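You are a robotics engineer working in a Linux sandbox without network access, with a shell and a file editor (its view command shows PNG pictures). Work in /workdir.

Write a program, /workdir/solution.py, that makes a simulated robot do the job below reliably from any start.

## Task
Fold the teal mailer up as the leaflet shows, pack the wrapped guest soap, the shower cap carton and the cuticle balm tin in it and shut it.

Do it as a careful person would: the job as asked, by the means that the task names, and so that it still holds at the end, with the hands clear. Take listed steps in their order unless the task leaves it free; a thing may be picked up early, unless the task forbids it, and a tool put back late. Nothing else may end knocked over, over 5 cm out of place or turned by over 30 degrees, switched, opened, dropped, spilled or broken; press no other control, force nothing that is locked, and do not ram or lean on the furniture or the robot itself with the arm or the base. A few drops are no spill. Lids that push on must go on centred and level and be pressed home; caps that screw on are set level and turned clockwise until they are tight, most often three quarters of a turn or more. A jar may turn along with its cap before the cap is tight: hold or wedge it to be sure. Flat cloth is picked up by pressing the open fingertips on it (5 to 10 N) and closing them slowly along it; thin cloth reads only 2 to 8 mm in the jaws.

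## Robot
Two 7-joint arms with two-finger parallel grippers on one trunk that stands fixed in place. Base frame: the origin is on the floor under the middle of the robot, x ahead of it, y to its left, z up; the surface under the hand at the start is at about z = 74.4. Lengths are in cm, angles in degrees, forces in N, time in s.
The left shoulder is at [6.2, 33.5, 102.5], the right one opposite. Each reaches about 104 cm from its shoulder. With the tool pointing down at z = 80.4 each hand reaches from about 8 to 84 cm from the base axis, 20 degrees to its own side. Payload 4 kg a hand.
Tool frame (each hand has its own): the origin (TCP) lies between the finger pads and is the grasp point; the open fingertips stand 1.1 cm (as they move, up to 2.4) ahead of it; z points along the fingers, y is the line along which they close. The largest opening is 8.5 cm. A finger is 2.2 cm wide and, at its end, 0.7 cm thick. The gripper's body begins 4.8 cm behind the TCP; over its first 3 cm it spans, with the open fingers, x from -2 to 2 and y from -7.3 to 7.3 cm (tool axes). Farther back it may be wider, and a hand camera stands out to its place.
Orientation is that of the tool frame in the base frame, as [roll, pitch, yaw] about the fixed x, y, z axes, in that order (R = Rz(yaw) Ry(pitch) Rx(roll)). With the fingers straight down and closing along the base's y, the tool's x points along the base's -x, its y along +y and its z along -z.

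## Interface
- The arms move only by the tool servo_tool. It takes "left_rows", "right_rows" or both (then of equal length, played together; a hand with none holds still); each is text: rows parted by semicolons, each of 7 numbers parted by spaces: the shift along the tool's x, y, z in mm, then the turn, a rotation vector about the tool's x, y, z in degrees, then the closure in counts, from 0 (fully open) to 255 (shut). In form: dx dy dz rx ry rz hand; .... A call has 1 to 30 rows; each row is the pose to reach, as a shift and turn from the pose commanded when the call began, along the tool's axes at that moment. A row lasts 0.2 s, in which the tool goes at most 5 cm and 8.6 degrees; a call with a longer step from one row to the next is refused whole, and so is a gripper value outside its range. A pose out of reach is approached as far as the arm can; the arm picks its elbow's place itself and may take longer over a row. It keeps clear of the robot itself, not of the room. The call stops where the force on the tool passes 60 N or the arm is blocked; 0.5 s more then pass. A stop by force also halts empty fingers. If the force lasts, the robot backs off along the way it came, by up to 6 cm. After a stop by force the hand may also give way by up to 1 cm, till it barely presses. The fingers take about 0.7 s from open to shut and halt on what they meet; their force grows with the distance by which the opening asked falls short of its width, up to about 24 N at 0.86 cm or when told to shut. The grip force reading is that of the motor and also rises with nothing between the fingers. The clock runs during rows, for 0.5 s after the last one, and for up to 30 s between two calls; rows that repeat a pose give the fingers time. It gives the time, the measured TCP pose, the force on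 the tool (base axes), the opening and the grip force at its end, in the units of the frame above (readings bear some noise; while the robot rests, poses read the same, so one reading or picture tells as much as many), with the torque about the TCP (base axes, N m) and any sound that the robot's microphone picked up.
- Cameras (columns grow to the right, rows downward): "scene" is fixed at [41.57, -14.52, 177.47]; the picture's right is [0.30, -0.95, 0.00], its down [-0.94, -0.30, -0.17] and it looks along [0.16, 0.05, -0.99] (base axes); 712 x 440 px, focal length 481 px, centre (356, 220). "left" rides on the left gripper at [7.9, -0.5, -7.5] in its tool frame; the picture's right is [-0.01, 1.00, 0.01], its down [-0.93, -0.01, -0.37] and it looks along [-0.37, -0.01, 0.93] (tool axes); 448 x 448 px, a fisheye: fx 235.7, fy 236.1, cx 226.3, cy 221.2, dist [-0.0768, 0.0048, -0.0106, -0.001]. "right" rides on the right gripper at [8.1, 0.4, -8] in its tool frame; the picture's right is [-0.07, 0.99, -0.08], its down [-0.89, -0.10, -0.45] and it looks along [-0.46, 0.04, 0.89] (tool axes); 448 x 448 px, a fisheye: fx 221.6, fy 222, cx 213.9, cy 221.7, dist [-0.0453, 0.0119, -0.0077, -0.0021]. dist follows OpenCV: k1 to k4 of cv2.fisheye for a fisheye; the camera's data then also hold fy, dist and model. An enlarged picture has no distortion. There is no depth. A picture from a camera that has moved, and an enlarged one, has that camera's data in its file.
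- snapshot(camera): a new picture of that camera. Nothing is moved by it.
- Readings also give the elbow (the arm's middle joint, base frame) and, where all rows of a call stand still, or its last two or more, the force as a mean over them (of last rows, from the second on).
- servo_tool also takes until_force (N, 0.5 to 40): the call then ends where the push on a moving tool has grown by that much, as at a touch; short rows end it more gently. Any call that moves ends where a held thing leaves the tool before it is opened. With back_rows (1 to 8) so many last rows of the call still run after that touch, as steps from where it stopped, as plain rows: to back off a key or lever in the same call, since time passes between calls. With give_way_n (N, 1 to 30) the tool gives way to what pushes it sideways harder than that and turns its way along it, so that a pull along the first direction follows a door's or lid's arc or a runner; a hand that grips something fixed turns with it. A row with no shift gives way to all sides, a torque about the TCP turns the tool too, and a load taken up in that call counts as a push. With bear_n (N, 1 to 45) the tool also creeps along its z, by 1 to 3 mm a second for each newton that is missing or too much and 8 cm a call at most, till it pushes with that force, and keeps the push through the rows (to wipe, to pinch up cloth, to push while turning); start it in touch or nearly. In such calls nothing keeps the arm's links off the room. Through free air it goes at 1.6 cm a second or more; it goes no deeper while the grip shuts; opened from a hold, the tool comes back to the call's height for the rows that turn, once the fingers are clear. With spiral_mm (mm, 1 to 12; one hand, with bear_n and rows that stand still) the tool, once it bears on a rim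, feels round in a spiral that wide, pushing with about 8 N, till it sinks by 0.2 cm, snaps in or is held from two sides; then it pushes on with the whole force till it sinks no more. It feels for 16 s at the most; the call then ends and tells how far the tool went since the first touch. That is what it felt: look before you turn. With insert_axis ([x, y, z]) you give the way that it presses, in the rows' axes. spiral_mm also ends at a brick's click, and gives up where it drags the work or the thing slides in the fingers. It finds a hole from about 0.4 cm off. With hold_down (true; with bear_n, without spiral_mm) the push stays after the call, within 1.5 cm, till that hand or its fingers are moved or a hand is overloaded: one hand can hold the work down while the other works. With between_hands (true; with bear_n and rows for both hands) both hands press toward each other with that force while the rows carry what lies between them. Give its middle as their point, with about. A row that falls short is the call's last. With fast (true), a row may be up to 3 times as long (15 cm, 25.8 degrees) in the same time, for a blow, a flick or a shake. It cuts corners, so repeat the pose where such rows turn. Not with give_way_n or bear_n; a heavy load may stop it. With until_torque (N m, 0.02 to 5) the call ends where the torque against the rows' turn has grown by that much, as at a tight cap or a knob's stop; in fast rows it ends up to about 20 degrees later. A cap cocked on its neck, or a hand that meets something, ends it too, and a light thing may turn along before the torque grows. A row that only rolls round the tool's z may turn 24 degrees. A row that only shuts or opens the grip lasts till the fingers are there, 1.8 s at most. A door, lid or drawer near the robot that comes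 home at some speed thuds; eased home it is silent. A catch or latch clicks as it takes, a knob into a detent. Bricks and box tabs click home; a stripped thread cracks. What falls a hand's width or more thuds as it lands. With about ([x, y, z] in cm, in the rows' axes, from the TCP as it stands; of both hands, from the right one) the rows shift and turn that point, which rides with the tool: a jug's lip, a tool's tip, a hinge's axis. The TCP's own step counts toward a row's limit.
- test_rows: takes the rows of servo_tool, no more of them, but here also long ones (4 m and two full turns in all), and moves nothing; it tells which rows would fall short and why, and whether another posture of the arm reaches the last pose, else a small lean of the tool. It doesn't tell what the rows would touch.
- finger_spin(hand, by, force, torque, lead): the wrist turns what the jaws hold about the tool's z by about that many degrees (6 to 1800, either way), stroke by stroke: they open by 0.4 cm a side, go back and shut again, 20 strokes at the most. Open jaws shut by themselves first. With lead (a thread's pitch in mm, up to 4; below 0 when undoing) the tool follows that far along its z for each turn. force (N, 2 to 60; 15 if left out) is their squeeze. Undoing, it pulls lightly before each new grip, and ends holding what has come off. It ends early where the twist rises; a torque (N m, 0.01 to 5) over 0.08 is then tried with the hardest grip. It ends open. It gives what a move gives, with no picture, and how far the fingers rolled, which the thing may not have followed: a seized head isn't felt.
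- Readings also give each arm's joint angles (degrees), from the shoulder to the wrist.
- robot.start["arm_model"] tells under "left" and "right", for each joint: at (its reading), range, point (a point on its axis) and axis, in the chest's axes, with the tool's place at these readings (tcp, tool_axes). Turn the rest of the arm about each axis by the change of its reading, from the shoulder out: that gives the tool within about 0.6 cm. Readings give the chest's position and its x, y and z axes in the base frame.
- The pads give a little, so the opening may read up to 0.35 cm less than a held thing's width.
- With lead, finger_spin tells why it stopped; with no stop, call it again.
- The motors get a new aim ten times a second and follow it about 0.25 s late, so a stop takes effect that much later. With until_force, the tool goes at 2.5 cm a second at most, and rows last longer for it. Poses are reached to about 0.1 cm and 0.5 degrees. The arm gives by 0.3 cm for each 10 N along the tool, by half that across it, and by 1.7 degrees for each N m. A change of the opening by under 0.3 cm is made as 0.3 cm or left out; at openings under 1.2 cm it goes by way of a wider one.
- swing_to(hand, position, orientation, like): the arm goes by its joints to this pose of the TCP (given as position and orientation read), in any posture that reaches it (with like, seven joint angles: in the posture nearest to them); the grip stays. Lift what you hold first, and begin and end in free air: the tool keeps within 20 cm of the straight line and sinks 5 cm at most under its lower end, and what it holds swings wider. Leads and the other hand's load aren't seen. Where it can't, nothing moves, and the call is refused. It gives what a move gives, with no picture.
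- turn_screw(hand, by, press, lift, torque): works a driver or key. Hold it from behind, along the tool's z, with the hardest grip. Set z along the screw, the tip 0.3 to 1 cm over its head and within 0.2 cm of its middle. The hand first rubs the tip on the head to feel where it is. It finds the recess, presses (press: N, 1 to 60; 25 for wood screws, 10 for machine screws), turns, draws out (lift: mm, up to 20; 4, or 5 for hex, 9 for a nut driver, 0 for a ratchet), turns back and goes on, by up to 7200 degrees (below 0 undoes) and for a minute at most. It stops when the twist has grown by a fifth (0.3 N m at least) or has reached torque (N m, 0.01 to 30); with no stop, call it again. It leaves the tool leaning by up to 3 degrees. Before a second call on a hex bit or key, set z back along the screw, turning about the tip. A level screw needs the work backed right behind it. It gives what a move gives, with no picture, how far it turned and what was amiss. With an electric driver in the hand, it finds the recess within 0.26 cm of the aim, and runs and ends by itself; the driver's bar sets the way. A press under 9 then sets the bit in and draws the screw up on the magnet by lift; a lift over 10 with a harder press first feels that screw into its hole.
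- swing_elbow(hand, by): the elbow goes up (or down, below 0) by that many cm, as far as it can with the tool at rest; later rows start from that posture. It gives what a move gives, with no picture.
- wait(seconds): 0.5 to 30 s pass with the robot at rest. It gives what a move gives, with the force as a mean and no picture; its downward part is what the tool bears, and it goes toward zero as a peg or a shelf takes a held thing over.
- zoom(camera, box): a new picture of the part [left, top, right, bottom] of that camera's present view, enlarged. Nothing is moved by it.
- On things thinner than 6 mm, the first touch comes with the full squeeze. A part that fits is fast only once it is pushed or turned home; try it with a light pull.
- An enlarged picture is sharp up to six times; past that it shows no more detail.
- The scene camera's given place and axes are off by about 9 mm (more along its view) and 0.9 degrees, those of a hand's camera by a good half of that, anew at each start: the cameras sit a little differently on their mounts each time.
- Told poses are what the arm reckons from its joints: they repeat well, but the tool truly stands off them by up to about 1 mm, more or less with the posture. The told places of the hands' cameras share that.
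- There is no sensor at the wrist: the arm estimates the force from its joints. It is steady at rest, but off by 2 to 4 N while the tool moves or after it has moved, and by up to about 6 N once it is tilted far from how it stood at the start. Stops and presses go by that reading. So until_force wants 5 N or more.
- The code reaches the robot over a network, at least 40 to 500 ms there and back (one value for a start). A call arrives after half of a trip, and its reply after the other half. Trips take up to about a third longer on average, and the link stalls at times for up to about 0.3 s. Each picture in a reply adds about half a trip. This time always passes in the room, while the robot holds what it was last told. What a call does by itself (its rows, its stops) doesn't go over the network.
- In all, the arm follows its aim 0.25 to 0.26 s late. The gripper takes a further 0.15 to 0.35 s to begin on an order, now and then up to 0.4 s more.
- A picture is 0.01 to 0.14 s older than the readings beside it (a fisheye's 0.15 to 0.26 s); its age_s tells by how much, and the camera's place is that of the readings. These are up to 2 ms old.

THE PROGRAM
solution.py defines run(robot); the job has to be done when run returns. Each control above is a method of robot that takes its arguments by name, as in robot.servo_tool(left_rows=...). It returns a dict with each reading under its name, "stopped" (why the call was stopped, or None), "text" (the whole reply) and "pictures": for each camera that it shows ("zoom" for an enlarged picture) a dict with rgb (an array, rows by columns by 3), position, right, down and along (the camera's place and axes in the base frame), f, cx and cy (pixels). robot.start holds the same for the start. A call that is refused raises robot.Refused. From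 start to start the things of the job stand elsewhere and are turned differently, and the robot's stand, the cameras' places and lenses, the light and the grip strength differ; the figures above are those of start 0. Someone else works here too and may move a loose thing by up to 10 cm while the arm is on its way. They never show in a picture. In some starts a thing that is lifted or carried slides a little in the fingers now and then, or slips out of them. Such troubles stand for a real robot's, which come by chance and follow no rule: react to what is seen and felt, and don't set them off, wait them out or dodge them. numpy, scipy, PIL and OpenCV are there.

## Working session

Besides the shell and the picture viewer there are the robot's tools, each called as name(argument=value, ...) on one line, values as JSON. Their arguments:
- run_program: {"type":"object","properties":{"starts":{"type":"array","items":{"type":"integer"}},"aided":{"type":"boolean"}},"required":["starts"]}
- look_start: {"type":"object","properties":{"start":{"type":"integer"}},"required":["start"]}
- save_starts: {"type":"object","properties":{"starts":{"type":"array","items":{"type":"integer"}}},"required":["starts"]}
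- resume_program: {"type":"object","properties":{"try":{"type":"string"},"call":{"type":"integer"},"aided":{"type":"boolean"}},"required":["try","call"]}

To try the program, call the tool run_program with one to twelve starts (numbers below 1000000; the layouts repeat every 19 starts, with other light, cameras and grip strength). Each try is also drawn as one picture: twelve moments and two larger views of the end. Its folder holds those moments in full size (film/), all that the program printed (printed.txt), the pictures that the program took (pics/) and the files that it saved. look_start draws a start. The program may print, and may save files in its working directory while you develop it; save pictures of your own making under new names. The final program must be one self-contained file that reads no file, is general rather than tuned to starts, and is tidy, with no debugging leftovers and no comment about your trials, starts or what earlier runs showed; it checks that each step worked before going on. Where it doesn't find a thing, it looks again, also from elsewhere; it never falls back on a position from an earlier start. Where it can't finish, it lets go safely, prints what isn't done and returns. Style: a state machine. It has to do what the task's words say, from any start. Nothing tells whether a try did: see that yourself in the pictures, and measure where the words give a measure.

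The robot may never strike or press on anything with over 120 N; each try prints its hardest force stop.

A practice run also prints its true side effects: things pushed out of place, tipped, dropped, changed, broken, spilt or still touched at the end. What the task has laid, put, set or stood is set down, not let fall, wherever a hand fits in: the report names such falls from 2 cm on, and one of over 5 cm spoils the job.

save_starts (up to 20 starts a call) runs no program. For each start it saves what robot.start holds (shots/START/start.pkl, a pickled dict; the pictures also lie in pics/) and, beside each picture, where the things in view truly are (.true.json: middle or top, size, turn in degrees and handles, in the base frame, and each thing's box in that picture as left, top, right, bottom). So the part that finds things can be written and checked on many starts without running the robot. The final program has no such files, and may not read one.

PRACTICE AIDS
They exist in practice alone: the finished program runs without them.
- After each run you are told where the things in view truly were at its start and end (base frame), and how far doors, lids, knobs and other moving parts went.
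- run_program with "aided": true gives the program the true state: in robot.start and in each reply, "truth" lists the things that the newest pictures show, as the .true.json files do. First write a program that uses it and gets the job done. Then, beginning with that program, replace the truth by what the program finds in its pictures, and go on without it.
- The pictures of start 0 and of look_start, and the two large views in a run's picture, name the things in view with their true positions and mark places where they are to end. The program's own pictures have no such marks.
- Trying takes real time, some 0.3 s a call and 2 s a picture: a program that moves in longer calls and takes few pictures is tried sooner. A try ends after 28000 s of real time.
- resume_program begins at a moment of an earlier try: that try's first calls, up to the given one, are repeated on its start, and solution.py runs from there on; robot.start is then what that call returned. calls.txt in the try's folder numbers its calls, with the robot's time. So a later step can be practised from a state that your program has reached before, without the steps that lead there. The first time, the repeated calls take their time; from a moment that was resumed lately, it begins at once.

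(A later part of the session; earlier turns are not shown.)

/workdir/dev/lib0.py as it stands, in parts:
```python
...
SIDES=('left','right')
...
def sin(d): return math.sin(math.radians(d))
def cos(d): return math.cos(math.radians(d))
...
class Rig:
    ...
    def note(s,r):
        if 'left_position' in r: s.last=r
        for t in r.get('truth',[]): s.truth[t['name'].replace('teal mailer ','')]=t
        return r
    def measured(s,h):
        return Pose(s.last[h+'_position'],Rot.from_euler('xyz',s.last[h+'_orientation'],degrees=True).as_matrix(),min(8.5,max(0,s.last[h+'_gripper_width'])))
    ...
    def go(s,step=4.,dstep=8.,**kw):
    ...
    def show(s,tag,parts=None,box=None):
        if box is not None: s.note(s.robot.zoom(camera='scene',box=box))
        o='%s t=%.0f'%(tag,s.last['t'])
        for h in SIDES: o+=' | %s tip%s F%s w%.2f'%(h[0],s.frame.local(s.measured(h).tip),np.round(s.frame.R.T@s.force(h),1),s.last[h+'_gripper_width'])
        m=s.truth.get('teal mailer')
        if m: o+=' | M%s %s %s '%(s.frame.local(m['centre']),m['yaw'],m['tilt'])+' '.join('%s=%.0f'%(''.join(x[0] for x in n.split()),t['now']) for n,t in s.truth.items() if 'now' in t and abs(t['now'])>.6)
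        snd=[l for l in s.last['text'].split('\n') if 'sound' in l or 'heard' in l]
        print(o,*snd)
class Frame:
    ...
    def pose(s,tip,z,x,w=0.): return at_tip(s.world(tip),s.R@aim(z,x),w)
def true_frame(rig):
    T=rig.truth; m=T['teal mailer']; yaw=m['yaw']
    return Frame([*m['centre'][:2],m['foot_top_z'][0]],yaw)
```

```bash
cd /workdir; cat >> dev/lib0.py <<'EOF'
import builtins
def print(*a):
    with open('log.txt','a') as f: builtins.print(*a,file=f)
EOF
cat > dev/e1.py <<'EOF'
def run(robot):
    g=Rig(robot); F=g.frame=true_frame(g)
    L=lambda p:F.pose(p,(.5,0,-1),(0,-1,0))
    Rr=lambda p:F.pose(p,(0,-.03,-1),(0,-1,0))
    Rr=lambda p:F.pose(p,(0,-.03,-1),(1,0,0))
    r=g.go(left=L((-6,3.5,1)),right=Rr((5,-13.5,1)))
    for z in (.4,.2,0,-.2,-.5):
        g.go(left=L((-6,3.5,z)),right=Rr((5,-13.5,z/2)),step=.3); g.show('z %s'%z)
    z=-.02
    for v in (-12.8,-12.3,-12.2,-12.1,-12.,-11.9):
        g.go(right=Rr((5,v,z)),step=.3); g.show('in %s'%v)
    for a in (3,8,15,25,35,45):
        g.go(right=Rr((5,-6.3-5.55*cos(a),z+5.6*sin(a))),step=.3); g.show('arc %s'%a,box=[300,100,540,360] if a==25 else None)
    g.go(right=Rr((5,-14,4))); g.show('free')
    g.go(right=Rr((5,-14,.3))); 
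    g.go(right=[Rr((5,-11,.3)),Rr((5,-9,2)),Rr((5,-6.5,3))],step=1); g.show('90')
    g.go(right=Rr((5,-12,3))); g.show('free')
    for v,z in ((-5,3),(-3.5,2.5),(-3,1.3)):
        g.go(right=[Rr((5,-7,2.5)),Rr((5,v,3)),Rr((5,v,z))],step=1); g.show('over')
        g.go(right=[Rr((5,v,3)),Rr((5,-12,3))],step=1); g.show('free')
    g.note(robot.wait(seconds=20)); g.show('wait',box=[300,100,540,360])
EOF
cat dev/lib0.py dev/e1.py > solution.py; cat > dev/L <<'EOF'
#!/bin/bash
cd /workdir; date; cat $(ls -d runs/* | tail -1)/log.txt
EOF
chmod +x dev/L
```

```text
(no output)
```

run_program(starts=[17], aided=true)

```text
start 17: the program ran to its end; ended at 65 s after 31 calls; force stops 0; side effects: guest box is still touched; picture: runs/004_start17/film.png
truly, at the start (base frame, cm): teal mailer middle [51.9, 2.8, 74.9], turned -97.0 degrees; wrapped guest soap middle [64.2, -23.4, 75.7], turned -145.0 degrees; teal mailer inside top [52.3, 2.8, 75.0], turned -97.0 degrees; shower cap carton middle [40.5, -25.9, 75.7], turned -27.0 degrees; cuticle balm tin middle [47.4, 33.3, 75.6], turned -134.0 degrees; teal mailer right inner wall middle [49.7, -15.8, 74.9], turned to 0.0 degrees (shut 90.0, open 0.0); teal mailer right wall top middle [50.1, -12.7, 74.9], turned to 0.0 degrees (shut 90.0, open 0.0); teal mailer right outer wall middle [50.4, -9.6, 74.9], turned to -0.0 degrees (shut 90.0, open 0.0); teal mailer left front ear middle [45.1, 15.5, 74.9], turned to -0.0 degrees (shut 90.0, open 0.0); teal mailer right back ear middle [58.8, -9.9, 74.9], turned to 0.0 degrees (shut 90.0, open 0.0); teal mailer right front ear middle [42.3, -7.9, 74.9], turned to -0.0 degrees (shut 90.0, open 0.0); teal mailer left outer wall middle [53.4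, 15.2, 74.9], turned to -0.0 degrees (shut 90.0, open 0.0); teal mailer left wall top middle [53.8, 18.3, 74.9], turned to 0.0 degrees (shut 90.0, open 0.0); teal mailer front wall middle [43.5, 3.8, 74.9], turned to 0.0 degrees (shut 90.0, open 0.0); teal mailer left inner wall middle [54.2, 21.4, 74.9], turned to 0.0 degrees (shut 90.0, open 0.0); teal mailer right lid wing middle [67.6, -10.1, 74.9], turned to 0.0 degrees (shut 90.0, open 0.0)
truly, at the end (base frame, cm): teal mailer middle [52.0, 2.8, 74.9], turned -97.0 degrees; wrapped guest soap middle [64.2, -23.4, 75.7], turned -145.0 degrees; teal mailer inside top [52.4, 2.7, 75.0], turned -97.0 degrees; shower cap carton middle [40.5, -25.9, 75.7], turned -27.0 degrees; cuticle balm tin middle [47.4, 33.3, 75.6], turned -134.0 degrees; teal mailer left outer wall middle [53.5, 15.2, 74.9], turned to 0.0 degrees (shut 90.0, open 0.0); teal mailer left back ear middle [61.7, 13.5, 74.9], turned to 0.0 degrees (shut 90.0, open 0.0); teal mailer front wall middle [43.6, 3.8, 74.9], turned to 0.1 degrees (shut 90.0, open 0.0); teal mailer back wall middle [60.4, 1.8, 74.9], turned to 0.0 degrees (shut 90.0, open 0.0); teal mailer right front ear middle [42.3, -7.9, 74.9], turned to -0.0 degrees (shut 90.0, open 0.0); teal mailer left wall top middle [53.9, 18.3, 74.9], turned to -0.0 degrees (shut 90.0, open 0.0); teal mailer left inner wall middle [54.2, 21.4, 74.9], turned to -0.0 degrees (shut 90.0, open 0.0); teal mailer left front ear middle [45.1, 15.5, 74.9], turned to -0.0 degrees (shut 90.0, open 0.0); teal mailer left lid wing middle [70.2, 11.6, 74.9], turned to 0.0 degrees (shut 90.0, open 0.0); teal mailer right outer wall middle [50.5, -9.6, 74.9], turned to -0.0 degrees (shut 90.0, open 0.0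); teal mailer lid middle [68.8, 0.8, 74.9], turned to -0.0 degrees (shut 90.0, open 0.0)
truly, parts that move: teal mailer right inner wall turns from 90 (shut) to 0 (open) degrees: 0 at the start, 0 to 0 on the way, 0 at the end; teal mailer right wall top turns from 90 (shut) to 0 (open) degrees: 0 at the start, 0 to 0 on the way, -0 at the end; teal mailer right outer wall turns from 90 (shut) to 0 (open) degrees: -0 at the start, -0 to -0 on the way, -0 at the end; teal mailer left front ear turns from 90 (shut) to 0 (open) degrees: -0 at the start, -0 to -0 on the way, -0 at the end; teal mailer right back ear turns from 90 (shut) to 0 (open) degrees: 0 at the start, 0 to 0 on the way, 0 at the end; teal mailer right front ear turns from 90 (shut) to 0 (open) degrees: -0 at the start, -0 to -0 on the way, -0 at the end; teal mailer left outer wall turns from 90 (shut) to 0 (open) degrees: -0 at the start, -0 to -0 on the way, 0 at the end; teal mailer left wall top turns from 90 (shut) to 0 (open) degrees: 0 at the start, 0 to 0 on the way, -0 at the end
```

```bash
/workdir/dev/L
```

```text
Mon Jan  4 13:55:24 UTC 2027
z 0.4 t=5 | l tip[-6.02  3.46  0.36] F[-0.3 -1.5 -1.2] w0.00 | r tip[  5.02 -13.43   0.26] F[-0.3 -1.4 -0.1] w0.00 | M[0.  0.  0.1] -97.0 0 
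z 0.2 t=6 | l tip[-6.03  3.5   0.32] F[-0.4 -1.8  1.6] w0.00 | r tip[  5.03 -13.53   0.13] F[-0.2 -1.1 -0.2] w0.00 | M[0.  0.  0.1] -97.0 0 
z 0 t=7 | l tip[-6.03  3.49  0.27] F[-0.9 -2.7  4.6] w0.00 | r tip[  5.01 -13.53   0.04] F[-0.1 -1.  -0.4] w0.00 | M[0.  0.  0.1] -97.0 0 
z -0.2 t=8 | l tip[-6.03  3.49  0.25] F[-1.2 -3.4  6.9] w0.00 | r tip[  4.98 -13.51  -0.01] F[-0.3 -0.4  1.1] w0.00 | M[0.  0.  0.1] -97.0 0 
z -0.5 t=9 | l tip[-6.05  3.49  0.23] F[-2.  -5.1 12.1] w0.00 | r tip[  4.98 -13.5   -0.01] F[ 0.7 -0.6  4.2] w0.00 | M[0.  0.  0.1] -97.0 0 
in -12.8 t=10 | l tip[-6.05  3.49  0.23] F[-2.  -4.9 12.3] w0.00 | r tip[  5.08 -12.82  -0.02] F[ 0.5 -1.1 -0.4] w0.00 | M[0.  0.  0.1] -97.0 0 
in -12.3 t=11 | l tip[-6.05  3.5   0.23] F[-1.9 -5.1 12.2] w0.00 | r tip[  5.07 -12.36   0.02] F[-0.2 -0.5 -0.9] w0.00 | M[0.  0.  0.1] -97.0 0 
in -12.2 t=12 | l tip[-6.05  3.5   0.23] F[-1.9 -4.9 12.3] w0.00 | r tip[  4.98 -12.24  -0.02] F[ 0.1 -0.2  1.8] w0.00 | M[0.  0.  0.1] -97.0 0 
in -12.1 t=13 | l tip[-6.04  3.5   0.23] F[-1.8 -4.9 12.3] w0.00 | r tip[  5.02 -12.16  -0.01] F[-0.3  0.1 -1. ] w0.00 | M[0.  0.  0.1] -97.0 0 
in -12.0 t=14 | l tip[-6.04  3.5   0.23] F[-1.8 -4.8 12.3] w0.00 | r tip[  5.04 -12.11   0.02] F[-0.3 -0.1 -0.9] w0.00 | M[0.  0.  0.1] -97.0 0 
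in -11.9 t=14 | l tip[-6.04  3.5   0.23] F[-1.8 -4.7 12.2] w0.00 | r tip[  5.   -11.94   0.01] F[ 0.7 -1.1  0.5] w0.00 | M[0.  0.  0.1] -97.0 0 
arc 3 t=15 | l tip[-6.04  3.51  0.23] F[-1.8 -4.7 12.2] w0.00 | r tip[  5.03 -11.85   0.25] F[-0.2 -0.2 -1. ] w0.00 | M[-0.01  0.1   0.1 ] -97.0 0 
arc 8 t=16 | l tip[-6.04  3.51  0.23] F[-1.7 -4.6 12.3] w0.00 | r tip[  5.06 -11.82   0.74] F[-0.3 -0.4 -1. ] w0.00 | M[-0.01  0.1   0.1 ] -97.0 0 
arc 15 t=18 | l tip[-6.04  3.51  0.23] F[-1.9 -4.7 12.1] w0.00 | r tip[  5.07 -11.65   1.44] F[ 0.5 -0.  -1.2] w0.00 | M[-0.01  0.1   0.1 ] -97.0 0 
arc 25 t=19 | l tip[-6.04  3.51  0.23] F[-1.6 -4.6 12.3] w0.00 | r tip[  5.   -11.38   2.37] F[-0.1 -0.9 -0.5] w0.00 | M[-0.01  0.1   0.1 ] -97.0 0 
arc 35 t=21 | l tip[-6.04  3.51  0.23] F[-1.8 -4.7 12.3] w0.00 | r tip[  4.99 -10.92   3.22] F[-1.5 -0.7 -0.5] w0.00 | M[-0.01  0.1   0.1 ] -97.0 0 
arc 45 t=22 | l tip[-6.04  3.51  0.23] F[-1.7 -4.6 12.3] w0.00 | r tip[  5.08 -10.21   3.89] F[-1.3 -0.3  0. ] w0.00 | M[-0.01  0.1   0.1 ] -97.0 0 
free t=23 | l tip[-6.04  3.52  0.23] F[-1.7 -4.4 12.2] w0.00 | r tip[  4.96 -14.05   4.04] F[ 1.3 -1.   0.6] w0.00 | M[-0.01  0.1   0.1 ] -97.0 0 
90 t=26 | l tip[-6.03  3.52  0.23] F[-1.9 -4.8 12.6] w0.00 | r tip[ 5.   -6.48  3.05] F[-0.9 -1.  -0.3] w0.00 | M[-0.01  0.1   0.1 ] -97.0 0 
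free t=27 | l tip[-6.03  3.52  0.23] F[-1.6 -4.2 12. ] w0.00 | r tip[  5.   -12.04   3.05] F[-0.9  0.5 -0.4] w0.00 | M[-0.01  0.1   0.1 ] -97.0 0 
over t=30 | l tip[-6.03  3.52  0.23] F[-1.7 -4.3 12.3] w0.00 | r tip[ 5.02 -5.03  2.99] F[-0.7 -0.4 -0.5] w0.00 | M[-0.01  0.1   0.1 ] -97.0 0 
free t=32 | l tip[-6.03  3.52  0.23] F[-1.5 -4.4 12.2] w0.00 | r tip[  5.05 -12.08   3.02] F[-0.8 -0.6 -0.1] w0.00 | M[-0.01  0.1   0.1 ] -97.0 0 
over t=35 | l tip[-6.03  3.53  0.23] F[-1.7 -4.4 12.1] w0.00 | r tip[ 5.07 -3.59  2.48] F[-0.7 -0.4  0.1] w0.00 | M[-0.01  0.1   0.1 ] -97.0 0 
free t=38 | l tip[-6.03  3.53  0.23] F[-1.6 -4.1 11.9] w0.00 | r tip[  4.97 -12.08   3.  ] F[-0.3  0.1 -0.3] w0.00 | M[-0.01  0.1   0.1 ] -97.0 0 
over t=41 | l tip[-6.02  3.53  0.23] F[-1.6 -4.2 12.1] w0.00 | r tip[ 5.   -3.04  1.32] F[ 0.5 -1.  -0.8] w0.00 | M[-0.01  0.1   0.1 ] -97.0 0 
free t=44 | l tip[-6.02  3.54  0.23] F[-1.7 -4.2 12.1] w0.00 | r tip[  5.02 -12.1    2.99] F[-1.1 -0.  -0.9] w0.00 | M[-0.01  0.1   0.1 ] -97.0 0 
wait t=64 | l tip[-5.98  3.56  0.22] F[-1.3 -3.8 11.9] w0.00 | r tip[  5.03 -12.07   2.99] F[-1.2 -0.1 -0.9] w0.00 | M[-0.01  0.1   0.1 ] -97.0 0 
```

```bash
cd /workdir; cat > dev/e1.py <<'EOF'
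def run(robot):
    g=Rig(robot); F=g.frame=true_frame(g)
    L=lambda p:F.pose(p,(.5,0,-1),(0,-1,0))
    Rr=lambda p:F.pose(p,(0,-.03,-1),(1,0,0))
    r=g.go(left=L((-6,3.5,1)),right=Rr((5,-13.5,1)))
    g.go(left=L((-6,3.5,-1.2)),right=Rr((5,-13,-.1)),step=.5); g.show('z')
    z=-.1
    for v in (-12.1,-11.9,-11.7,-11.5):
        g.go(right=Rr((5,v,z)),step=.3); g.show('in %s'%v)
    for a in (3,8,15,25,35,45):
        g.go(right=Rr((5,-6.3-5.2*cos(a),z+5.4*sin(a))),step=.3); g.show('arc %s'%a)
    if g.truth['front wall']['now']<10: return
    g.go(right=Rr((5,-14,4))); g.show('free')
    g.go(right=Rr((5,-14,.3))); 
    g.go(right=[Rr((5,-11,.3)),Rr((5,-9,2)),Rr((5,-6.5,3))],step=1); g.show('90')
    g.go(right=Rr((5,-12,3))); g.show('free')
    for v,z in ((-5,3),(-3.5,2.5),(-3,1.3)):
        g.go(right=[Rr((5,-7,2.5)),Rr((5,v,3)),Rr((5,v,z))],step=1); g.show('over')
        g.go(right=[Rr((5,v,3)),Rr((5,-12,3))],step=1); g.show('free')
    g.note(robot.wait(seconds=10)); g.show('wait',box=[300,100,540,360])
EOF
cat dev/lib0.py dev/e1.py > solution.py
```

```text
(no output)
```

run_program(starts=[17], aided=true)

```text
start 17: the program ran to its end; ended at 16 s after 12 calls; force stops 0; side effects: guest box is still touched; picture: runs/005_start17/film.png
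truly, at the start (base frame, cm): teal mailer middle [51.9, 2.8, 74.9], turned -97.0 degrees; wrapped guest soap middle [64.2, -23.4, 75.7], turned -145.0 degrees; teal mailer inside top [52.3, 2.8, 75.0], turned -97.0 degrees; shower cap carton middle [40.5, -25.9, 75.7], turned -27.0 degrees; cuticle balm tin middle [47.4, 33.3, 75.6], turned -134.0 degrees; teal mailer right inner wall middle [49.7, -15.8, 74.9], turned to 0.0 degrees (shut 90.0, open 0.0); teal mailer right wall top middle [50.1, -12.7, 74.9], turned to 0.0 degrees (shut 90.0, open 0.0); teal mailer right outer wall middle [50.4, -9.6, 74.9], turned to -0.0 degrees (shut 90.0, open 0.0); teal mailer left front ear middle [45.1, 15.5, 74.9], turned to -0.0 degrees (shut 90.0, open 0.0); teal mailer right back ear middle [58.8, -9.9, 74.9], turned to 0.0 degrees (shut 90.0, open 0.0); teal mailer right front ear middle [42.3, -7.9, 74.9], turned to -0.0 degrees (shut 90.0, open 0.0); teal mailer left outer wall middle [53.4, 15.2, 74.9], turned to -0.0 degrees (shut 90.0, open 0.0); teal mailer left wall top middle [53.8, 18.3, 74.9], turned to 0.0 degrees (shut 90.0, open 0.0); teal mailer front wall middle [43.5, 3.8, 74.9], turned to 0.0 degrees (shut 90.0, open 0.0); teal mailer left inner wall middle [54.2, 21.4, 74.9], turned to 0.0 degrees (shut 90.0, open 0.0); teal mailer right lid wing middle [67.6, -10.1, 74.9], turned to 0.0 degrees (shut 90.0, open 0.0)
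truly, at the end (base frame, cm): teal mailer middle [52.2, 2.7, 74.9], turned -96.0 degrees; wrapped guest soap middle [64.2, -23.4, 75.7], turned -145.0 degrees; teal mailer inside top [52.6, 2.7, 75.0], turned -96.0 degrees; shower cap carton middle [40.5, -25.9, 75.7], turned -27.0 degrees; cuticle balm tin middle [47.4, 33.3, 75.6], turned -134.0 degrees; teal mailer left outer wall middle [53.6, 15.1, 74.9], turned to 0.0 degrees (shut 90.0, open 0.0); teal mailer left back ear middle [61.8, 13.5, 74.9], turned to 0.0 degrees (shut 90.0, open 0.0); teal mailer front wall middle [43.8, 3.6, 74.9], turned to 0.3 degrees (shut 90.0, open 0.0); teal mailer back wall middle [60.6, 1.8, 74.9], turned to 0.0 degrees (shut 90.0, open 0.0); teal mailer right front ear middle [42.6, -8.1, 74.9], turned to 0.0 degrees (shut 90.0, open 0.0); teal mailer left wall top middle [53.9, 18.3, 74.9], turned to -0.0 degrees (shut 90.0, open 0.0); teal mailer left inner wall middle [54.2, 21.3, 74.9], turned to -0.0 degrees (shut 90.0, open 0.0); teal mailer left front ear middle [45.2, 15.4, 74.9], turned to 0.0 degrees (shut 90.0, open 0.0); teal mailer right outer wall middle [50.8, -9.7, 74.9], turned to 0.0 degrees (shut 90.0, open 0.0); teal mailer left lid wing middle [70.3, 11.7, 74.9], turned to 0.0 degrees (shut 90.0, open 0.0); teal mailer lid middle [69.0, 0.9, 74.9], turned to -0.0 degrees (shut 90.0, open 0.0)
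truly, parts that move: teal mailer right inner wall turns from 90 (shut) to 0 (open) degrees: 0 at the start, 0 to 0 on the way, 0 at the end; teal mailer right wall top turns from 90 (shut) to 0 (open) degrees: 0 at the start, 0 to 0 on the way, 0 at the end; teal mailer right outer wall turns from 90 (shut) to 0 (open) degrees: -0 at the start, -0 to -0 on the way, 0 at the end; teal mailer left front ear turns from 90 (shut) to 0 (open) degrees: -0 at the start, -0 to -0 on the way, 0 at the end; teal mailer right back ear turns from 90 (shut) to 0 (open) degrees: 0 at the start, 0 to 0 on the way, 0 at the end; teal mailer right front ear turns from 90 (shut) to 0 (open) degrees: -0 at the start, -0 to -0 on the way, 0 at the end; teal mailer left outer wall turns from 90 (shut) to 0 (open) degrees: -0 at the start, -0 to -0 on the way, 0 at the end; teal mailer left wall top turns from 90 (shut) to 0 (open) degrees: 0 at the start, 0 to 0 on the way, -0 at the end
```

```bash
/workdir/dev/L
```

```text
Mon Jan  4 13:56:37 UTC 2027
z t=5 | l tip[-6.01  3.53  0.17] F[-2.9 -9.9 24.9] w0.00 | r tip[  5.04 -13.04  -0.03] F[-0.3 -2.6  1.9] w0.00 | M[-0.01  0.1   0.1 ] -97.0 0 
in -12.1 t=6 | l tip[-6.01  3.53  0.17] F[-3.  -9.9 25.1] w0.00 | r tip[  5.02 -12.17  -0.  ] F[-0.7 -2.9  3.6] w0.00 | M[-0.01  0.1   0.1 ] -97.0 0 
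in -11.9 t=7 | l tip[-6.01  3.53  0.17] F[-2.9 -9.5 25. ] w0.00 | r tip[  5.02 -11.95  -0.01] F[-0.2 -2.4  3.5] w0.00 | M[-0.01  0.1   0.1 ] -97.0 0 
in -11.7 t=8 | l tip[-6.    3.54  0.17] F[-2.8 -9.6 25. ] w0.00 | r tip[  5.03 -11.92  -0.01] F[ 0.3 -5.   4.5] w0.00 | M[-0.01  0.1   0.1 ] -97.0 0 
in -11.5 t=8 | l tip[-5.98  3.64  0.16] F[-2.6 -8.3 23.8] w0.00 | r tip[  5.   -11.73  -0.02] F[-0.4 -5.3  4.4] w0.00 | M[-0.02  0.2   0.1 ] -97.0 0 
arc 3 t=9 | l tip[-5.97  3.68  0.16] F[-1.8 -7.4 23.4] w0.00 | r tip[  5.06 -11.65   0.19] F[-0.7 -3.3  0.7] w0.00 | M[0.06 0.31 0.1 ] -96.0 0 fw=2
arc 8 t=10 | l tip[-5.97  3.69  0.16] F[-1.8 -7.4 23.3] w0.00 | r tip[  5.09 -11.56   0.63] F[ 0.4 -3.2 -0.2] w0.00 | M[0.06 0.31 0.1 ] -96.0 0 fw=6
arc 15 t=11 | l tip[-5.96  3.71  0.18] F[-1.9 -7.3 23.4] w0.00 | r tip[  5.   -11.29   1.37] F[-1.  -0.4 -0.8] w0.00 | M[0.06 0.31 0.1 ] -96.0 0 
arc 25 t=13 | l tip[-5.95  3.71  0.18] F[-1.8 -7.2 23.2] w0.00 | r tip[  5.04 -11.02   2.28] F[-0.9 -0.9 -0.8] w0.00 | M[0.06 0.31 0.1 ] -96.0 0 
arc 35 t=14 | l tip[-5.95  3.71  0.18] F[-1.7 -7.3 23.3] w0.00 | r tip[  5.04 -10.55   3.03] F[-0.7 -1.5 -1.2] w0.00 | M[0.06 0.31 0.1 ] -96.0 0 
arc 45 t=16 | l tip[-5.95  3.71  0.18] F[-1.8 -7.2 23.3] w0.00 | r tip[ 4.99 -9.99  3.72] F[-1.2 -1.6 -1.1] w0.00 | M[0.06 0.31 0.1 ] -96.0 0 
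```

```bash
cd /workdir; cat > dev/e1.py <<'EOF'
def run(robot):
    g=Rig(robot); F=g.frame=true_frame(g)
    L=lambda p:F.pose(p,(0,-.45,-1),(0,1,0),8.5)
    L=lambda p:F.pose(p,(.5,0,-1),(-1,0,0),5)
    Rr=lambda p:F.pose(p,(0,-.0,-1),(1,0,0))
    U=2.5
    r=g.go(left=L((-1,1.5,1)),right=Rr((U,-13.5,1)))
    g.go(left=L((-1,1.5,-1.)),right=Rr((U,-13,-.1)),step=.5); g.show('z')
    z=-.1
    for v in (-11.5,-11):
        g.go(right=Rr((U,v,z)),step=.3); g.show('in %s'%v)
    for a in (5,15,25,35,45):
        g.go(right=Rr((U,-6.3-4.7*cos(a),z+5.2*sin(a))),step=.3); g.show('arc %s'%a)
    if g.truth['front wall']['now']<10: return
    g.go(right=Rr((U,-14,4))); g.show('free')
    g.go(right=Rr((U,-14,.3))); 
    g.go(right=[Rr((U,-11,.3)),Rr((U,-9,2)),Rr((6,-6.5,3))],step=1); g.show('90')
    g.go(right=Rr((6,-12,3))); g.show('free')
    for v,z in ((-5,3),(-3.5,2.5),(-3,1.3)):
        g.go(right=[Rr((6,-7,2.5)),Rr((6,v,3)),Rr((6,v,z))],step=1); g.show('over')
        g.go(right=[Rr((6,v,3)),Rr((6,-12,3))],step=1); g.show('free')
    g.note(robot.wait(seconds=10)); g.show('wait',box=[300,100,540,360])
EOF
cat dev/lib0.py dev/e1.py > solution.py
```

```text
(no output)
```

run_program(starts=[17], aided=true)

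```text
start 17: the program ran to its end; ended at 14 s after 9 calls; force stops 0; side effects: none; picture: runs/006_start17/film.png
truly, at the start (base frame, cm): teal mailer middle [51.9, 2.8, 74.9], turned -97.0 degrees; wrapped guest soap middle [64.2, -23.4, 75.7], turned -145.0 degrees; teal mailer inside top [52.3, 2.8, 75.0], turned -97.0 degrees; shower cap carton middle [40.5, -25.9, 75.7], turned -27.0 degrees; cuticle balm tin middle [47.4, 33.3, 75.6], turned -134.0 degrees; teal mailer right inner wall middle [49.7, -15.8, 74.9], turned to 0.0 degrees (shut 90.0, open 0.0); teal mailer right wall top middle [50.1, -12.7, 74.9], turned to 0.0 degrees (shut 90.0, open 0.0); teal mailer right outer wall middle [50.4, -9.6, 74.9], turned to -0.0 degrees (shut 90.0, open 0.0); teal mailer left front ear middle [45.1, 15.5, 74.9], turned to -0.0 degrees (shut 90.0, open 0.0); teal mailer right back ear middle [58.8, -9.9, 74.9], turned to 0.0 degrees (shut 90.0, open 0.0); teal mailer right front ear middle [42.3, -7.9, 74.9], turned to -0.0 degrees (shut 90.0, open 0.0); teal mailer left outer wall middle [53.4, 15.2, 74.9], turned to -0.0 degrees (shut 90.0, open 0.0); teal mailer left wall top middle [53.8, 18.3, 74.9], turned to 0.0 degrees (shut 90.0, open 0.0); teal mailer front wall middle [43.5, 3.8, 74.9], turned to 0.0 degrees (shut 90.0, open 0.0); teal mailer left inner wall middle [54.2, 21.4, 74.9], turned to 0.0 degrees (shut 90.0, open 0.0); teal mailer right lid wing middle [67.6, -10.1, 74.9], turned to 0.0 degrees (shut 90.0, open 0.0)
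truly, at the end (base frame, cm): teal mailer middle [51.9, 2.8, 74.9], turned -97.0 degrees; wrapped guest soap middle [64.2, -23.4, 75.7], turned -145.0 degrees; teal mailer inside top [52.3, 2.8, 75.0], turned -97.0 degrees; shower cap carton middle [40.5, -25.9, 75.7], turned -27.0 degrees; cuticle balm tin middle [47.4, 33.3, 75.6], turned -134.0 degrees; teal mailer front wall middle [43.5, 3.8, 74.9], turned to 0.0 degrees (shut 90.0, open 0.0); teal mailer right front ear middle [42.3, -7.9, 74.9], turned to -0.0 degrees (shut 90.0, open 0.0); teal mailer left outer wall middle [53.4, 15.2, 74.9], turned to -0.0 degrees (shut 90.0, open 0.0); teal mailer back wall middle [60.4, 1.8, 74.9], turned to -0.0 degrees (shut 90.0, open 0.0); teal mailer left front ear middle [45.1, 15.5, 74.9], turned to -0.0 degrees (shut 90.0, open 0.0); teal mailer right outer wall middle [50.4, -9.6, 74.9], turned to -0.0 degrees (shut 90.0, open 0.0); teal mailer left wall top middle [53.8, 18.3, 74.9], turned to 0.0 degrees (shut 90.0, open 0.0); teal mailer left back ear middle [61.6, 13.5, 74.9], turned to 0.0 degrees (shut 90.0, open 0.0); teal mailer right wall top middle [50.1, -12.7, 74.9], turned to 0.0 degrees (shut 90.0, open 0.0); teal mailer left inner wall middle [54.2, 21.4, 74.9], turned to 0.0 degrees (shut 90.0, open 0.0); teal mailer right inner wall middle [49.7, -15.8, 74.9], turned to 0.0 degrees (shut 90.0, open 0.0)
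truly, parts that move: teal mailer right inner wall turns from 90 (shut) to 0 (open) degrees: 0 at the start, 0 to 0 on the way, 0 at the end; teal mailer right wall top turns from 90 (shut) to 0 (open) degrees: 0 at the start, 0 to 0 on the way, 0 at the end; teal mailer right outer wall turns from 90 (shut) to 0 (open) degrees: -0 at the start, -0 to -0 on the way, -0 at the end; teal mailer left front ear turns from 90 (shut) to 0 (open) degrees: -0 at the start, -0 to -0 on the way, -0 at the end; teal mailer right back ear turns from 90 (shut) to 0 (open) degrees: 0 at the start, 0 to 0 on the way, 0 at the end; teal mailer right front ear turns from 90 (shut) to 0 (open) degrees: -0 at the start, -0 to -0 on the way, -0 at the end; teal mailer left outer wall turns from 90 (shut) to 0 (open) degrees: -0 at the start, -0 to -0 on the way, -0 at the end; teal mailer left wall top turns from 90 (shut) to 0 (open) degrees: 0 at the start, 0 to 0 on the way, 0 at the end
```

```bash
/workdir/dev/L
```

```text
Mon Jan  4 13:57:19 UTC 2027
z t=5 | l tip[-3.38 -1.07  5.35] F[-0.2 -2.1 -1. ] w5.02 | r tip[  6.07 -10.8    3.97] F[-0.8 -0.2  0.3] w0.00 | M[0.  0.  0.1] -97.0 0 
in -11.5 t=7 | l tip[-3.34 -1.05  5.41] F[ 0.1 -2.1 -0.8] w5.02 | r tip[ 6.35 -9.32  4.01] F[-1.  -0.5  0.9] w0.00 | M[0.  0.  0.1] -97.0 0 
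in -11 t=8 | l tip[-3.34 -1.06  5.4 ] F[ 0.  -2.  -0.8] w5.02 | r tip[ 6.45 -8.85  4.  ] F[-0.8 -0.2  0.4] w0.00 | M[0.  0.  0.1] -97.0 0 
arc 5 t=9 | l tip[-3.34 -1.05  5.4 ] F[ 0.1 -2.1 -0.9] w5.02 | r tip[ 6.48 -8.8   4.44] F[-0.7 -1.   0.6] w0.00 | M[0.  0.  0.1] -97.0 0 
arc 15 t=10 | l tip[-3.34 -1.06  5.4 ] F[ 0.2 -2.1 -0.9] w5.02 | r tip[ 6.53 -8.72  5.36] F[-0.1 -0.4  0.3] w0.00 | M[0.  0.  0.1] -97.0 0 
arc 25 t=12 | l tip[-3.34 -1.06  5.4 ] F[ 0.  -2.  -0.8] w5.02 | r tip[ 6.66 -8.36  6.18] F[-0.3 -0.3 -0.9] w0.00 | M[0.  0.  0.1] -97.0 0 
arc 35 t=13 | l tip[-3.34 -1.06  5.4 ] F[ 0.2 -2.1 -0.9] w5.02 | r tip[ 6.65 -7.96  7.  ] F[-0.4 -0.8 -0.9] w0.00 | M[0.  0.  0.1] -97.0 0 
arc 45 t=14 | l tip[-3.34 -1.05  5.4 ] F[ 0.1 -1.9 -0.8] w5.02 | r tip[ 6.81 -7.53  7.62] F[-1.2 -1.3 -1.1] w0.00 | M[0.  0.  0.1] -97.0 0 
```

View /workdir/runs/006_start17/film.png

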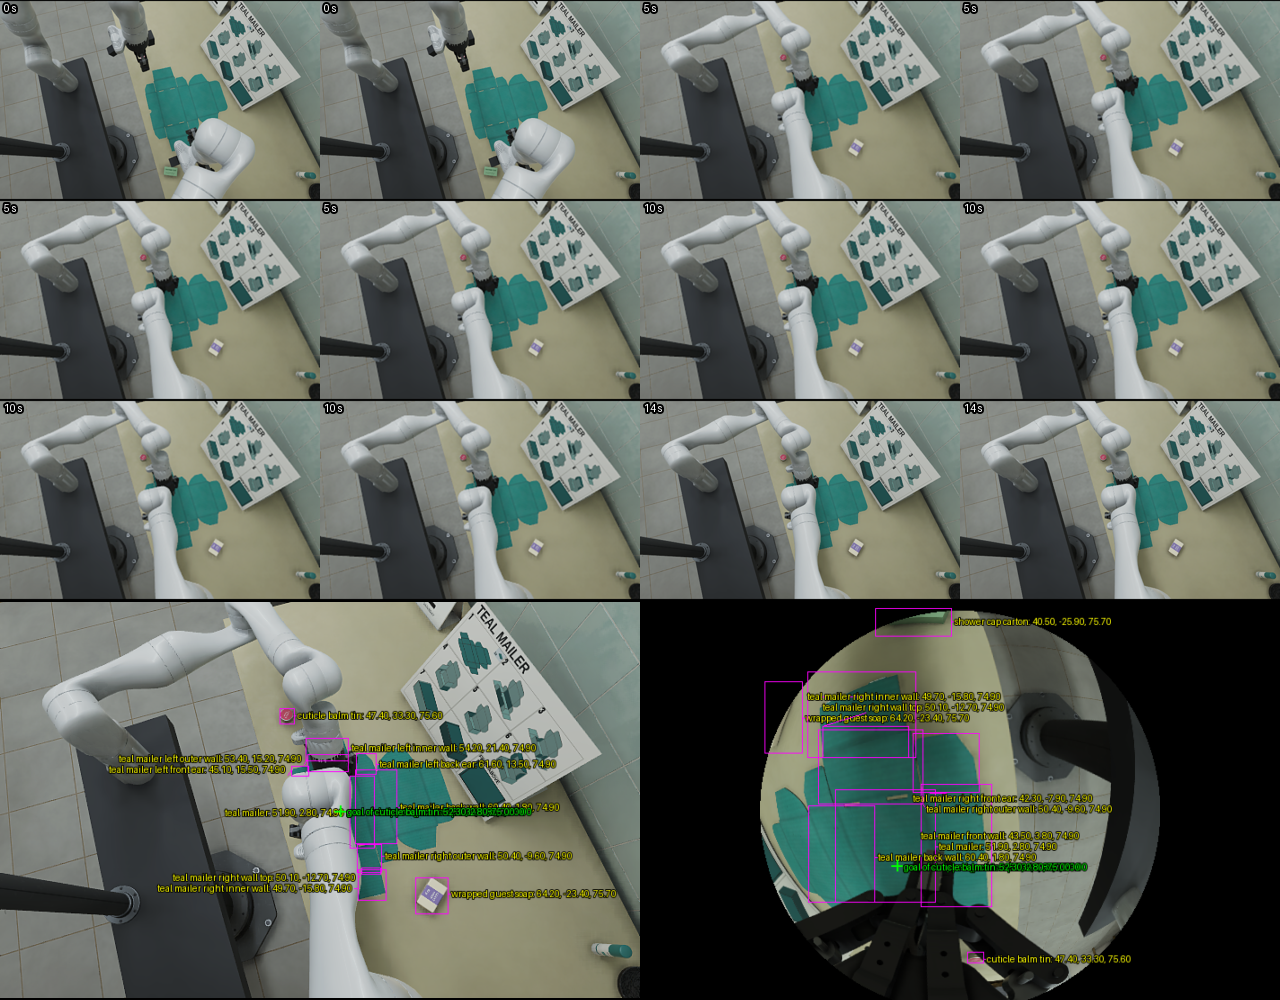

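```bash
cd /workdir; cat runs/006_start17/calls.txt; ls runs/006_start17/film; python3 -c "
import cv2;print(cv2.imread('runs/006_start17/film.png').shape, cv2.imread('runs/006_start17/film/00_0s.png').shape)"
```

```text
1 3.6 s servo_tool
2 5.0 s servo_tool
3 6.6 s servo_tool
4 7.7 s servo_tool
5 8.8 s servo_tool
6 10.3 s servo_tool
7 11.5 s servo_tool
8 12.8 s servo_tool
9 14.0 s servo_tool
00_0s.png
01_0s.png
02_5s.png
03_5s.png
04_5s.png
05_5s.png
06_10s.png
07_10s.png
08_10s.png
09_10s.png
10_14s.png
11_14s.png
(1000, 1280, 3) (400, 640, 3)
```

```bash
cd /workdir; cat > dev/e1.py <<'EOF'
def rows(c,L):
    return ';'.join(' '.join('%.3f'%v for v in np.r_[c.R.T@(q.p-c.p)*10,Rot.from_matrix(c.R.T@q.R).as_rotvec(degrees=True)])+' %d'%round(255*(1-q.w/8.5)) for q in L)
def extra(r): return [l for l in r['text'].split('\n') if not l.startswith(('left_','right_','t:','chest'))]
def run(robot):
    g=Rig(robot); F=g.frame=Frame((50,0,90),-90)
    for name,tl,xl,xr,w in (('vert yy',0,(0,-1,0),(0,-1,0),0),('30 yy',30,(0,-1,0),(0,-1,0),0),('60 yy',60,(0,-1,0),(0,-1,0),0),('60 xx',60,(-1,0,0),(1,0,0),0),('30 xx',30,(-1,0,0),(1,0,0),0),('15 xx',15,(-1,0,0),(1,0,0),0),('0 xx',0,(-1,0,0),(1,0,0),0),('30 xx open',30,(-1,0,0),(1,0,0),8.5)):
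        L=lambda u:F.pose((u,0,0),(sin(tl),0,-cos(tl)),xl,w)
        R=lambda u:F.pose((u,0,0),(-sin(tl),0,-cos(tl)),xr,w)
        for h in SIDES: g.cmd[h]=g.measured(h)
        r=g.go(left=L(-11),right=R(11),step=4.8); print(name,extra(r))
        r=robot.test_rows(right_rows=rows(g.cmd['right'],[R(-11+d) for d in range(20,0,-2)])); print(r['text'][:500])
        r=g.go(right=R(-10.),step=3); print(extra(r)); g.show(name)
        for h in SIDES: g.cmd[h]=g.measured(h)
        g.go(right=R(11),step=4.8)
EOF
cat dev/lib0.py dev/e1.py > solution.py
```

```text
(no output)
```

run_program(starts=[17], aided=true)

```text
start 17: the program ran to its end; ended at 33 s after 32 calls; force stops 0; side effects: none; picture: runs/007_start17/film.png
truly, at the start (base frame, cm): teal mailer middle [51.9, 2.8, 74.9], turned -97.0 degrees; wrapped guest soap middle [64.2, -23.4, 75.7], turned -145.0 degrees; teal mailer inside top [52.3, 2.8, 75.0], turned -97.0 degrees; shower cap carton middle [40.5, -25.9, 75.7], turned -27.0 degrees; cuticle balm tin middle [47.4, 33.3, 75.6], turned -134.0 degrees; teal mailer right inner wall middle [49.7, -15.8, 74.9], turned to 0.0 degrees (shut 90.0, open 0.0); teal mailer right wall top middle [50.1, -12.7, 74.9], turned to 0.0 degrees (shut 90.0, open 0.0); teal mailer right outer wall middle [50.4, -9.6, 74.9], turned to -0.0 degrees (shut 90.0, open 0.0); teal mailer left front ear middle [45.1, 15.5, 74.9], turned to -0.0 degrees (shut 90.0, open 0.0); teal mailer right back ear middle [58.8, -9.9, 74.9], turned to 0.0 degrees (shut 90.0, open 0.0); teal mailer right front ear middle [42.3, -7.9, 74.9], turned to -0.0 degrees (shut 90.0, open 0.0); teal mailer left outer wall middle [53.4, 15.2, 74.9], turned to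 -0.0 degrees (shut 90.0, open 0.0); teal mailer left wall top middle [53.8, 18.3, 74.9], turned to 0.0 degrees (shut 90.0, open 0.0); teal mailer front wall middle [43.5, 3.8, 74.9], turned to 0.0 degrees (shut 90.0, open 0.0); teal mailer left inner wall middle [54.2, 21.4, 74.9], turned to 0.0 degrees (shut 90.0, open 0.0); teal mailer right lid wing middle [67.6, -10.1, 74.9], turned to 0.0 degrees (shut 90.0, open 0.0)
truly, at the end (base frame, cm): teal mailer middle [51.9, 2.8, 74.9], turned -97.0 degrees; wrapped guest soap middle [64.2, -23.4, 75.7], turned -145.0 degrees; teal mailer inside top [52.3, 2.8, 75.0], turned -97.0 degrees; shower cap carton middle [40.5, -25.9, 75.7], turned -27.0 degrees; cuticle balm tin middle [47.4, 33.3, 75.6], turned -134.0 degrees; teal mailer left outer wall middle [53.4, 15.2, 74.9], turned to -0.0 degrees (shut 90.0, open 0.0); teal mailer left front ear middle [45.1, 15.5, 74.9], turned to -0.0 degrees (shut 90.0, open 0.0); teal mailer left wall top middle [53.8, 18.3, 74.9], turned to 0.0 degrees (shut 90.0, open 0.0); teal mailer left inner wall middle [54.2, 21.4, 74.9], turned to 0.0 degrees (shut 90.0, open 0.0); teal mailer front wall middle [43.5, 3.8, 74.9], turned to 0.0 degrees (shut 90.0, open 0.0); teal mailer left back ear middle [61.6, 13.5, 74.9], turned to 0.0 degrees (shut 90.0, open 0.0); teal mailer back wall middle [60.4, 1.8, 74.9], turned to -0.0 degrees (shut 90.0, open 0.0); teal mailer left lid wing middle [70.2, 11.6, 74.9], turned to 0.0 degrees (shut 90.0, open 0.0); teal mailer lid middle [68.7, 0.8, 74.9], turned to -0.0 degrees (shut 90.0, open 0.0); teal mailer right front ear middle [42.3, -7.9, 74.9], turned to -0.0 degrees (shut 90.0, open 0.0); teal mailer right outer wall middle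 [50.4, -9.6, 74.9], turned to -0.0 degrees (shut 90.0, open 0.0)
truly, parts that move: teal mailer right inner wall turns from 90 (shut) to 0 (open) degrees: 0 at the start, 0 to 0 on the way, 0 at the end; teal mailer right wall top turns from 90 (shut) to 0 (open) degrees: 0 at the start, 0 to 0 on the way, 0 at the end; teal mailer right outer wall turns from 90 (shut) to 0 (open) degrees: -0 at the start, -0 to -0 on the way, -0 at the end; teal mailer left front ear turns from 90 (shut) to 0 (open) degrees: -0 at the start, -0 to -0 on the way, -0 at the end; teal mailer right back ear turns from 90 (shut) to 0 (open) degrees: 0 at the start, 0 to 0 on the way, 0 at the end; teal mailer right front ear turns from 90 (shut) to 0 (open) degrees: -0 at the start, -0 to -0 on the way, -0 at the end; teal mailer left outer wall turns from 90 (shut) to 0 (open) degrees: -0 at the start, -0 to -0 on the way, -0 at the end; teal mailer left wall top turns from 90 (shut) to 0 (open) degrees: 0 at the start, 0 to 0 on the way, 0 at the end
```

```bash
/workdir/dev/L
```

```text
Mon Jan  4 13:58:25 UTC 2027
vert yy ["left joints allow a turn about the tool's z of: [70.0, -360.0]", "right joints allow a turn about the tool's z of: [360.0, -70.0]"]
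right hand would fall short: row 7, 8, 9, 10 (row 7: the arm would meet the other arm; short by 2.3 cm and 0.0 degrees; no clear posture reaches the last pose from here; it does with the tool turned by [21.0, 21.0, 0.0] degrees about the base axes)
['right hand out of reach, approached as far as the arm can: row 5 (row 5: the arm would meet the other arm; short by 3.3 cm and 0.0 degrees)', "right joints allow a turn about the tool's z of: [10.0, -70.0]"]
vert yy t=3 | l tip[-12.02   0.19  -0.1 ] F[-14.4   0.3  -2.5] w0.00 | r tip[-0.02  0.31 -0.12] F[16.  -1.7  1.7] w0.00 | M[ -2.8   1.9 -15.1] -97.0 0 
30 yy ["left joints allow a turn about the tool's z of: [70.0, -360.0]", "right joints allow a turn about the tool's z of: [360.0, -70.0]"]
every row is in reach
["right joints allow a turn about the tool's z of: [360.0, -70.0]"]
30 yy t=8 | l tip[-11.51   0.23  -0.03] F[-8.8 -1.6 -1.9] w0.00 | r tip[-9.59  0.16 -0.07] F[6.7 0.9 1.5] w0.00 | M[ -2.8   1.9 -15.1] -97.0 0 
60 yy ["left joints allow a turn about the tool's z of: [50.0, -360.0]", "right joints allow a turn about the tool's z of: [360.0, -50.0]"]
every row is in reach
["right joints allow a turn about the tool's z of: [360.0, -70.0]"]
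60 yy t=13 | l tip[-11.     0.01  -0.03] F[ 1.8 -2.3 -2.1] w0.00 | r tip[-10.01   0.11  -0.13] F[-4.   2.1 -2.1] w0.00 | M[ -2.8   1.9 -15.1] -97.0 0 
STOP stopped in row 9 (left hand): the arm was blocked; the commanded pose is now the measured one
60 xx ['left hand out of reach, approached as far as the arm can: row 9 (row 9: joint 2, 7 at its end (1 is at the shoulder); short by 0.0 cm and 6.0 degrees)', 'right hand out of reach, approached as far as the arm can: row 9 (row 9: joint 2, 7 at its end (1 is at the shoulder); short by 0.0 cm and 6.0 degrees)', "left joints allow a turn about the tool's z of: [0.0, -360.0]", "right joints allow a turn about the tool's z of: [360.0, 0.0]", 'the right upper arm leant on something, up to 24 N', 'stops so far: 1', 'stopped in row 9 (left hand): the arm was blocked; the commanded pose is now the measured one']
right hand would fall short: row 1, 2, 3, 4, 5, 6, 7, 8, 9, 10 (row 1: joint 2, 7 at its end (1 is at the shoulder); short by 2.1 cm and 29.0 degrees; another posture of the arm reaches the last pose)
STOP stopped in row 1 (right hand): the arm was blocked (upper arm on something outside); the commanded pose is now the measured one
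["right joints allow a turn about the tool's z of: [360.0, 0.0]", 'the right upper arm leant on something, up to 34 N', 'stops so far: 2', 'stopped in row 1 (right hand): the arm was blocked (upper arm on something outside); the commanded pose is now the measured one']
60 xx t=19 | l tip[-11.4    0.19   0.15] F[ 0.8 -2.3 -1.6] w0.00 | r tip[11.26  0.43  0.58] F[-4.1  1.  -1.4] w0.00 | M[ -2.8   1.9 -15.1] -97.0 0 
STOP stopped in row 1 (right hand): the arm was blocked (upper arm on something outside); the commanded pose is now the measured one
STOP stopped in row 1 (right hand): the arm was blocked; the commanded pose is now the measured one
30 xx ['right hand out of reach, approached as far as the arm can: row 1 (row 1: joint 3, 6, 7 at its end (1 is at the shoulder); short by 0.1 cm and 3.0 degrees)', "left joints allow a turn about the tool's z of: [0.0, -360.0]", "right joints allow a turn about the tool's z of: [360.0, 0.0]", 'the right upper arm leant on something, up to 23 N', 'hardest press of base, trunk or arm so far: 32 N', 'stops so far: 4', 'stopped in row 1 (right hand): the arm was blocked; the commanded pose is now the measured one']
right hand would fall short: row 1, 2, 3, 4, 5, 6, 7, 8, 9, 10 (row 1: joint 3, 6, 7 at its end (1 is at the shoulder); short by 3.7 cm and 37.0 degrees; another posture of the arm reaches the last pose)
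['right hand out of reach, approached as far as the arm can: row 2 (row 2: joint 7 at its end (1 is at the shoulder); short by 1.0 cm and 2.0 degrees)', "right joints allow a turn about the tool's z of: [350.0, 0.0]", 'the left upper arm leant on something, up to 18 N', 'hardest press of base, trunk or arm so far: 32 N', 'stops so far: 4']
30 xx t=22 | l tip[-11.54   0.3    0.45] F[ 1.3 -1.5 -1.7] w0.00 | r tip[7.44 0.58 0.82] F[-4.6  1.4 -1.7] w0.00 | M[ -2.8   1.9 -15.1] -97.0 0 
15 xx ['right hand out of reach, approached as far as the arm can: row 1 (row 1: joint 7 at its end (1 is at the shoulder); short by 0.3 cm and 5.0 degrees)', "left joints allow a turn about the tool's z of: [0.0, -350.0]", "right joints allow a turn about the tool's z of: [350.0, 0.0]", 'the left upper arm leant on something, up to 16 N', 'hardest press of base, trunk or arm so far: 32 N', 'stops so far: 4']
right hand would fall short: row 9, 10 (row 9: joint 7 at its end (1 is at the shoulder); short by 0.7 cm and 0.0 degrees; another posture of the arm reaches the last pose)
['right hand out of reach, approached as far as the arm can: row 6 (row 6: joint 7 at its end (1 is at the shoulder); short by 0.6 cm and 0.0 degrees)', "right joints allow a turn about the tool's z of: [350.0, 0.0]", 'hardest press of base, trunk or arm so far: 32 N', 'stops so far: 4']
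15 xx t=26 | l tip[-11.47   0.2    0.14] F[ 0.5 -2.1 -2.1] w0.00 | r tip[-5.58  6.75 10.26] F[-4.2  1.2 -1. ] w0.00 | M[ -2.8   1.9 -15.1] -97.0 0 
0 xx ['right hand out of reach, approached as far as the arm can: row 1 (row 1: joint 7 at its end (1 is at the shoulder); short by 1.9 cm and 6.0 degrees)', "left joints allow a turn about the tool's z of: [0.0, -350.0]", "right joints allow a turn about the tool's z of: [350.0, 0.0]", 'hardest press of base, trunk or arm so far: 32 N', 'stops so far: 4']
right hand would fall short: row 1, 2, 3, 4, 5, 6, 7, 8, 9, 10 (row 1: joint 7 at its end (1 is at the shoulder); short by 1.3 cm and 0.0 degrees; another posture of the arm reaches the last pose)
['right hand out of reach, approached as far as the arm can: row 1 (row 1: joint 7 at its end (1 is at the shoulder); short by 2.3 cm and 0.0 degrees)', "right joints allow a turn about the tool's z of: [350.0, 0.0]", 'hardest press of base, trunk or arm so far: 32 N', 'stops so far: 4']
0 xx t=29 | l tip[-11.37   0.1    0.09] F[ 1.1 -2.9 -1.4] w0.00 | r tip[-4.92  6.35  9.96] F[-3.8  1.5 -2.5] w0.00 | M[ -2.8   1.9 -15.1] -97.0 0 
30 xx open ['left hand out of reach, approached as far as the arm can: row 1 (row 1: joint 6, 7 at its end (1 is at the shoulder); short by 0.5 cm and 7.0 degrees)', 'right hand out of reach, approached as far as the arm can: row 1 (row 1: joint 7 at its end (1 is at the shoulder); short by 4.3 cm and 7.0 degrees)', "left joints allow a turn about the tool's z of: [0.0, -350.0]", "right joints allow a turn about the tool's z of: [350.0, 0.0]", 'hardest press of base, trunk or arm so far: 32 N', 'stops so far: 4']
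right hand would fall short: row 1, 2, 3, 4, 5, 6, 7, 8, 9, 10 (row 1: joint 7 at its end (1 is at the shoulder); short by 1.1 cm and 0.0 degrees; another posture of the arm reaches the last pose)
['right hand out of reach, approached as far as the arm can: row 1 (row 1: joint 7 at its end (1 is at the shoulder); short by 2.1 cm and 0.0 degrees)', "right joints allow a turn about the tool's z of: [350.0, 0.0]", 'hardest press of base, trunk or arm so far: 32 N', 'stops so far: 4']
30 xx open t=32 | l tip[-11.37   0.1    0.08] F[ 0.8 -2.9 -1.4] w2.08 | r tip[-4.18  6.46 10.42] F[-4.   1.3 -1.4] w8.51 | M[ -2.8   1.9 -15.1] -97.0 0 
```

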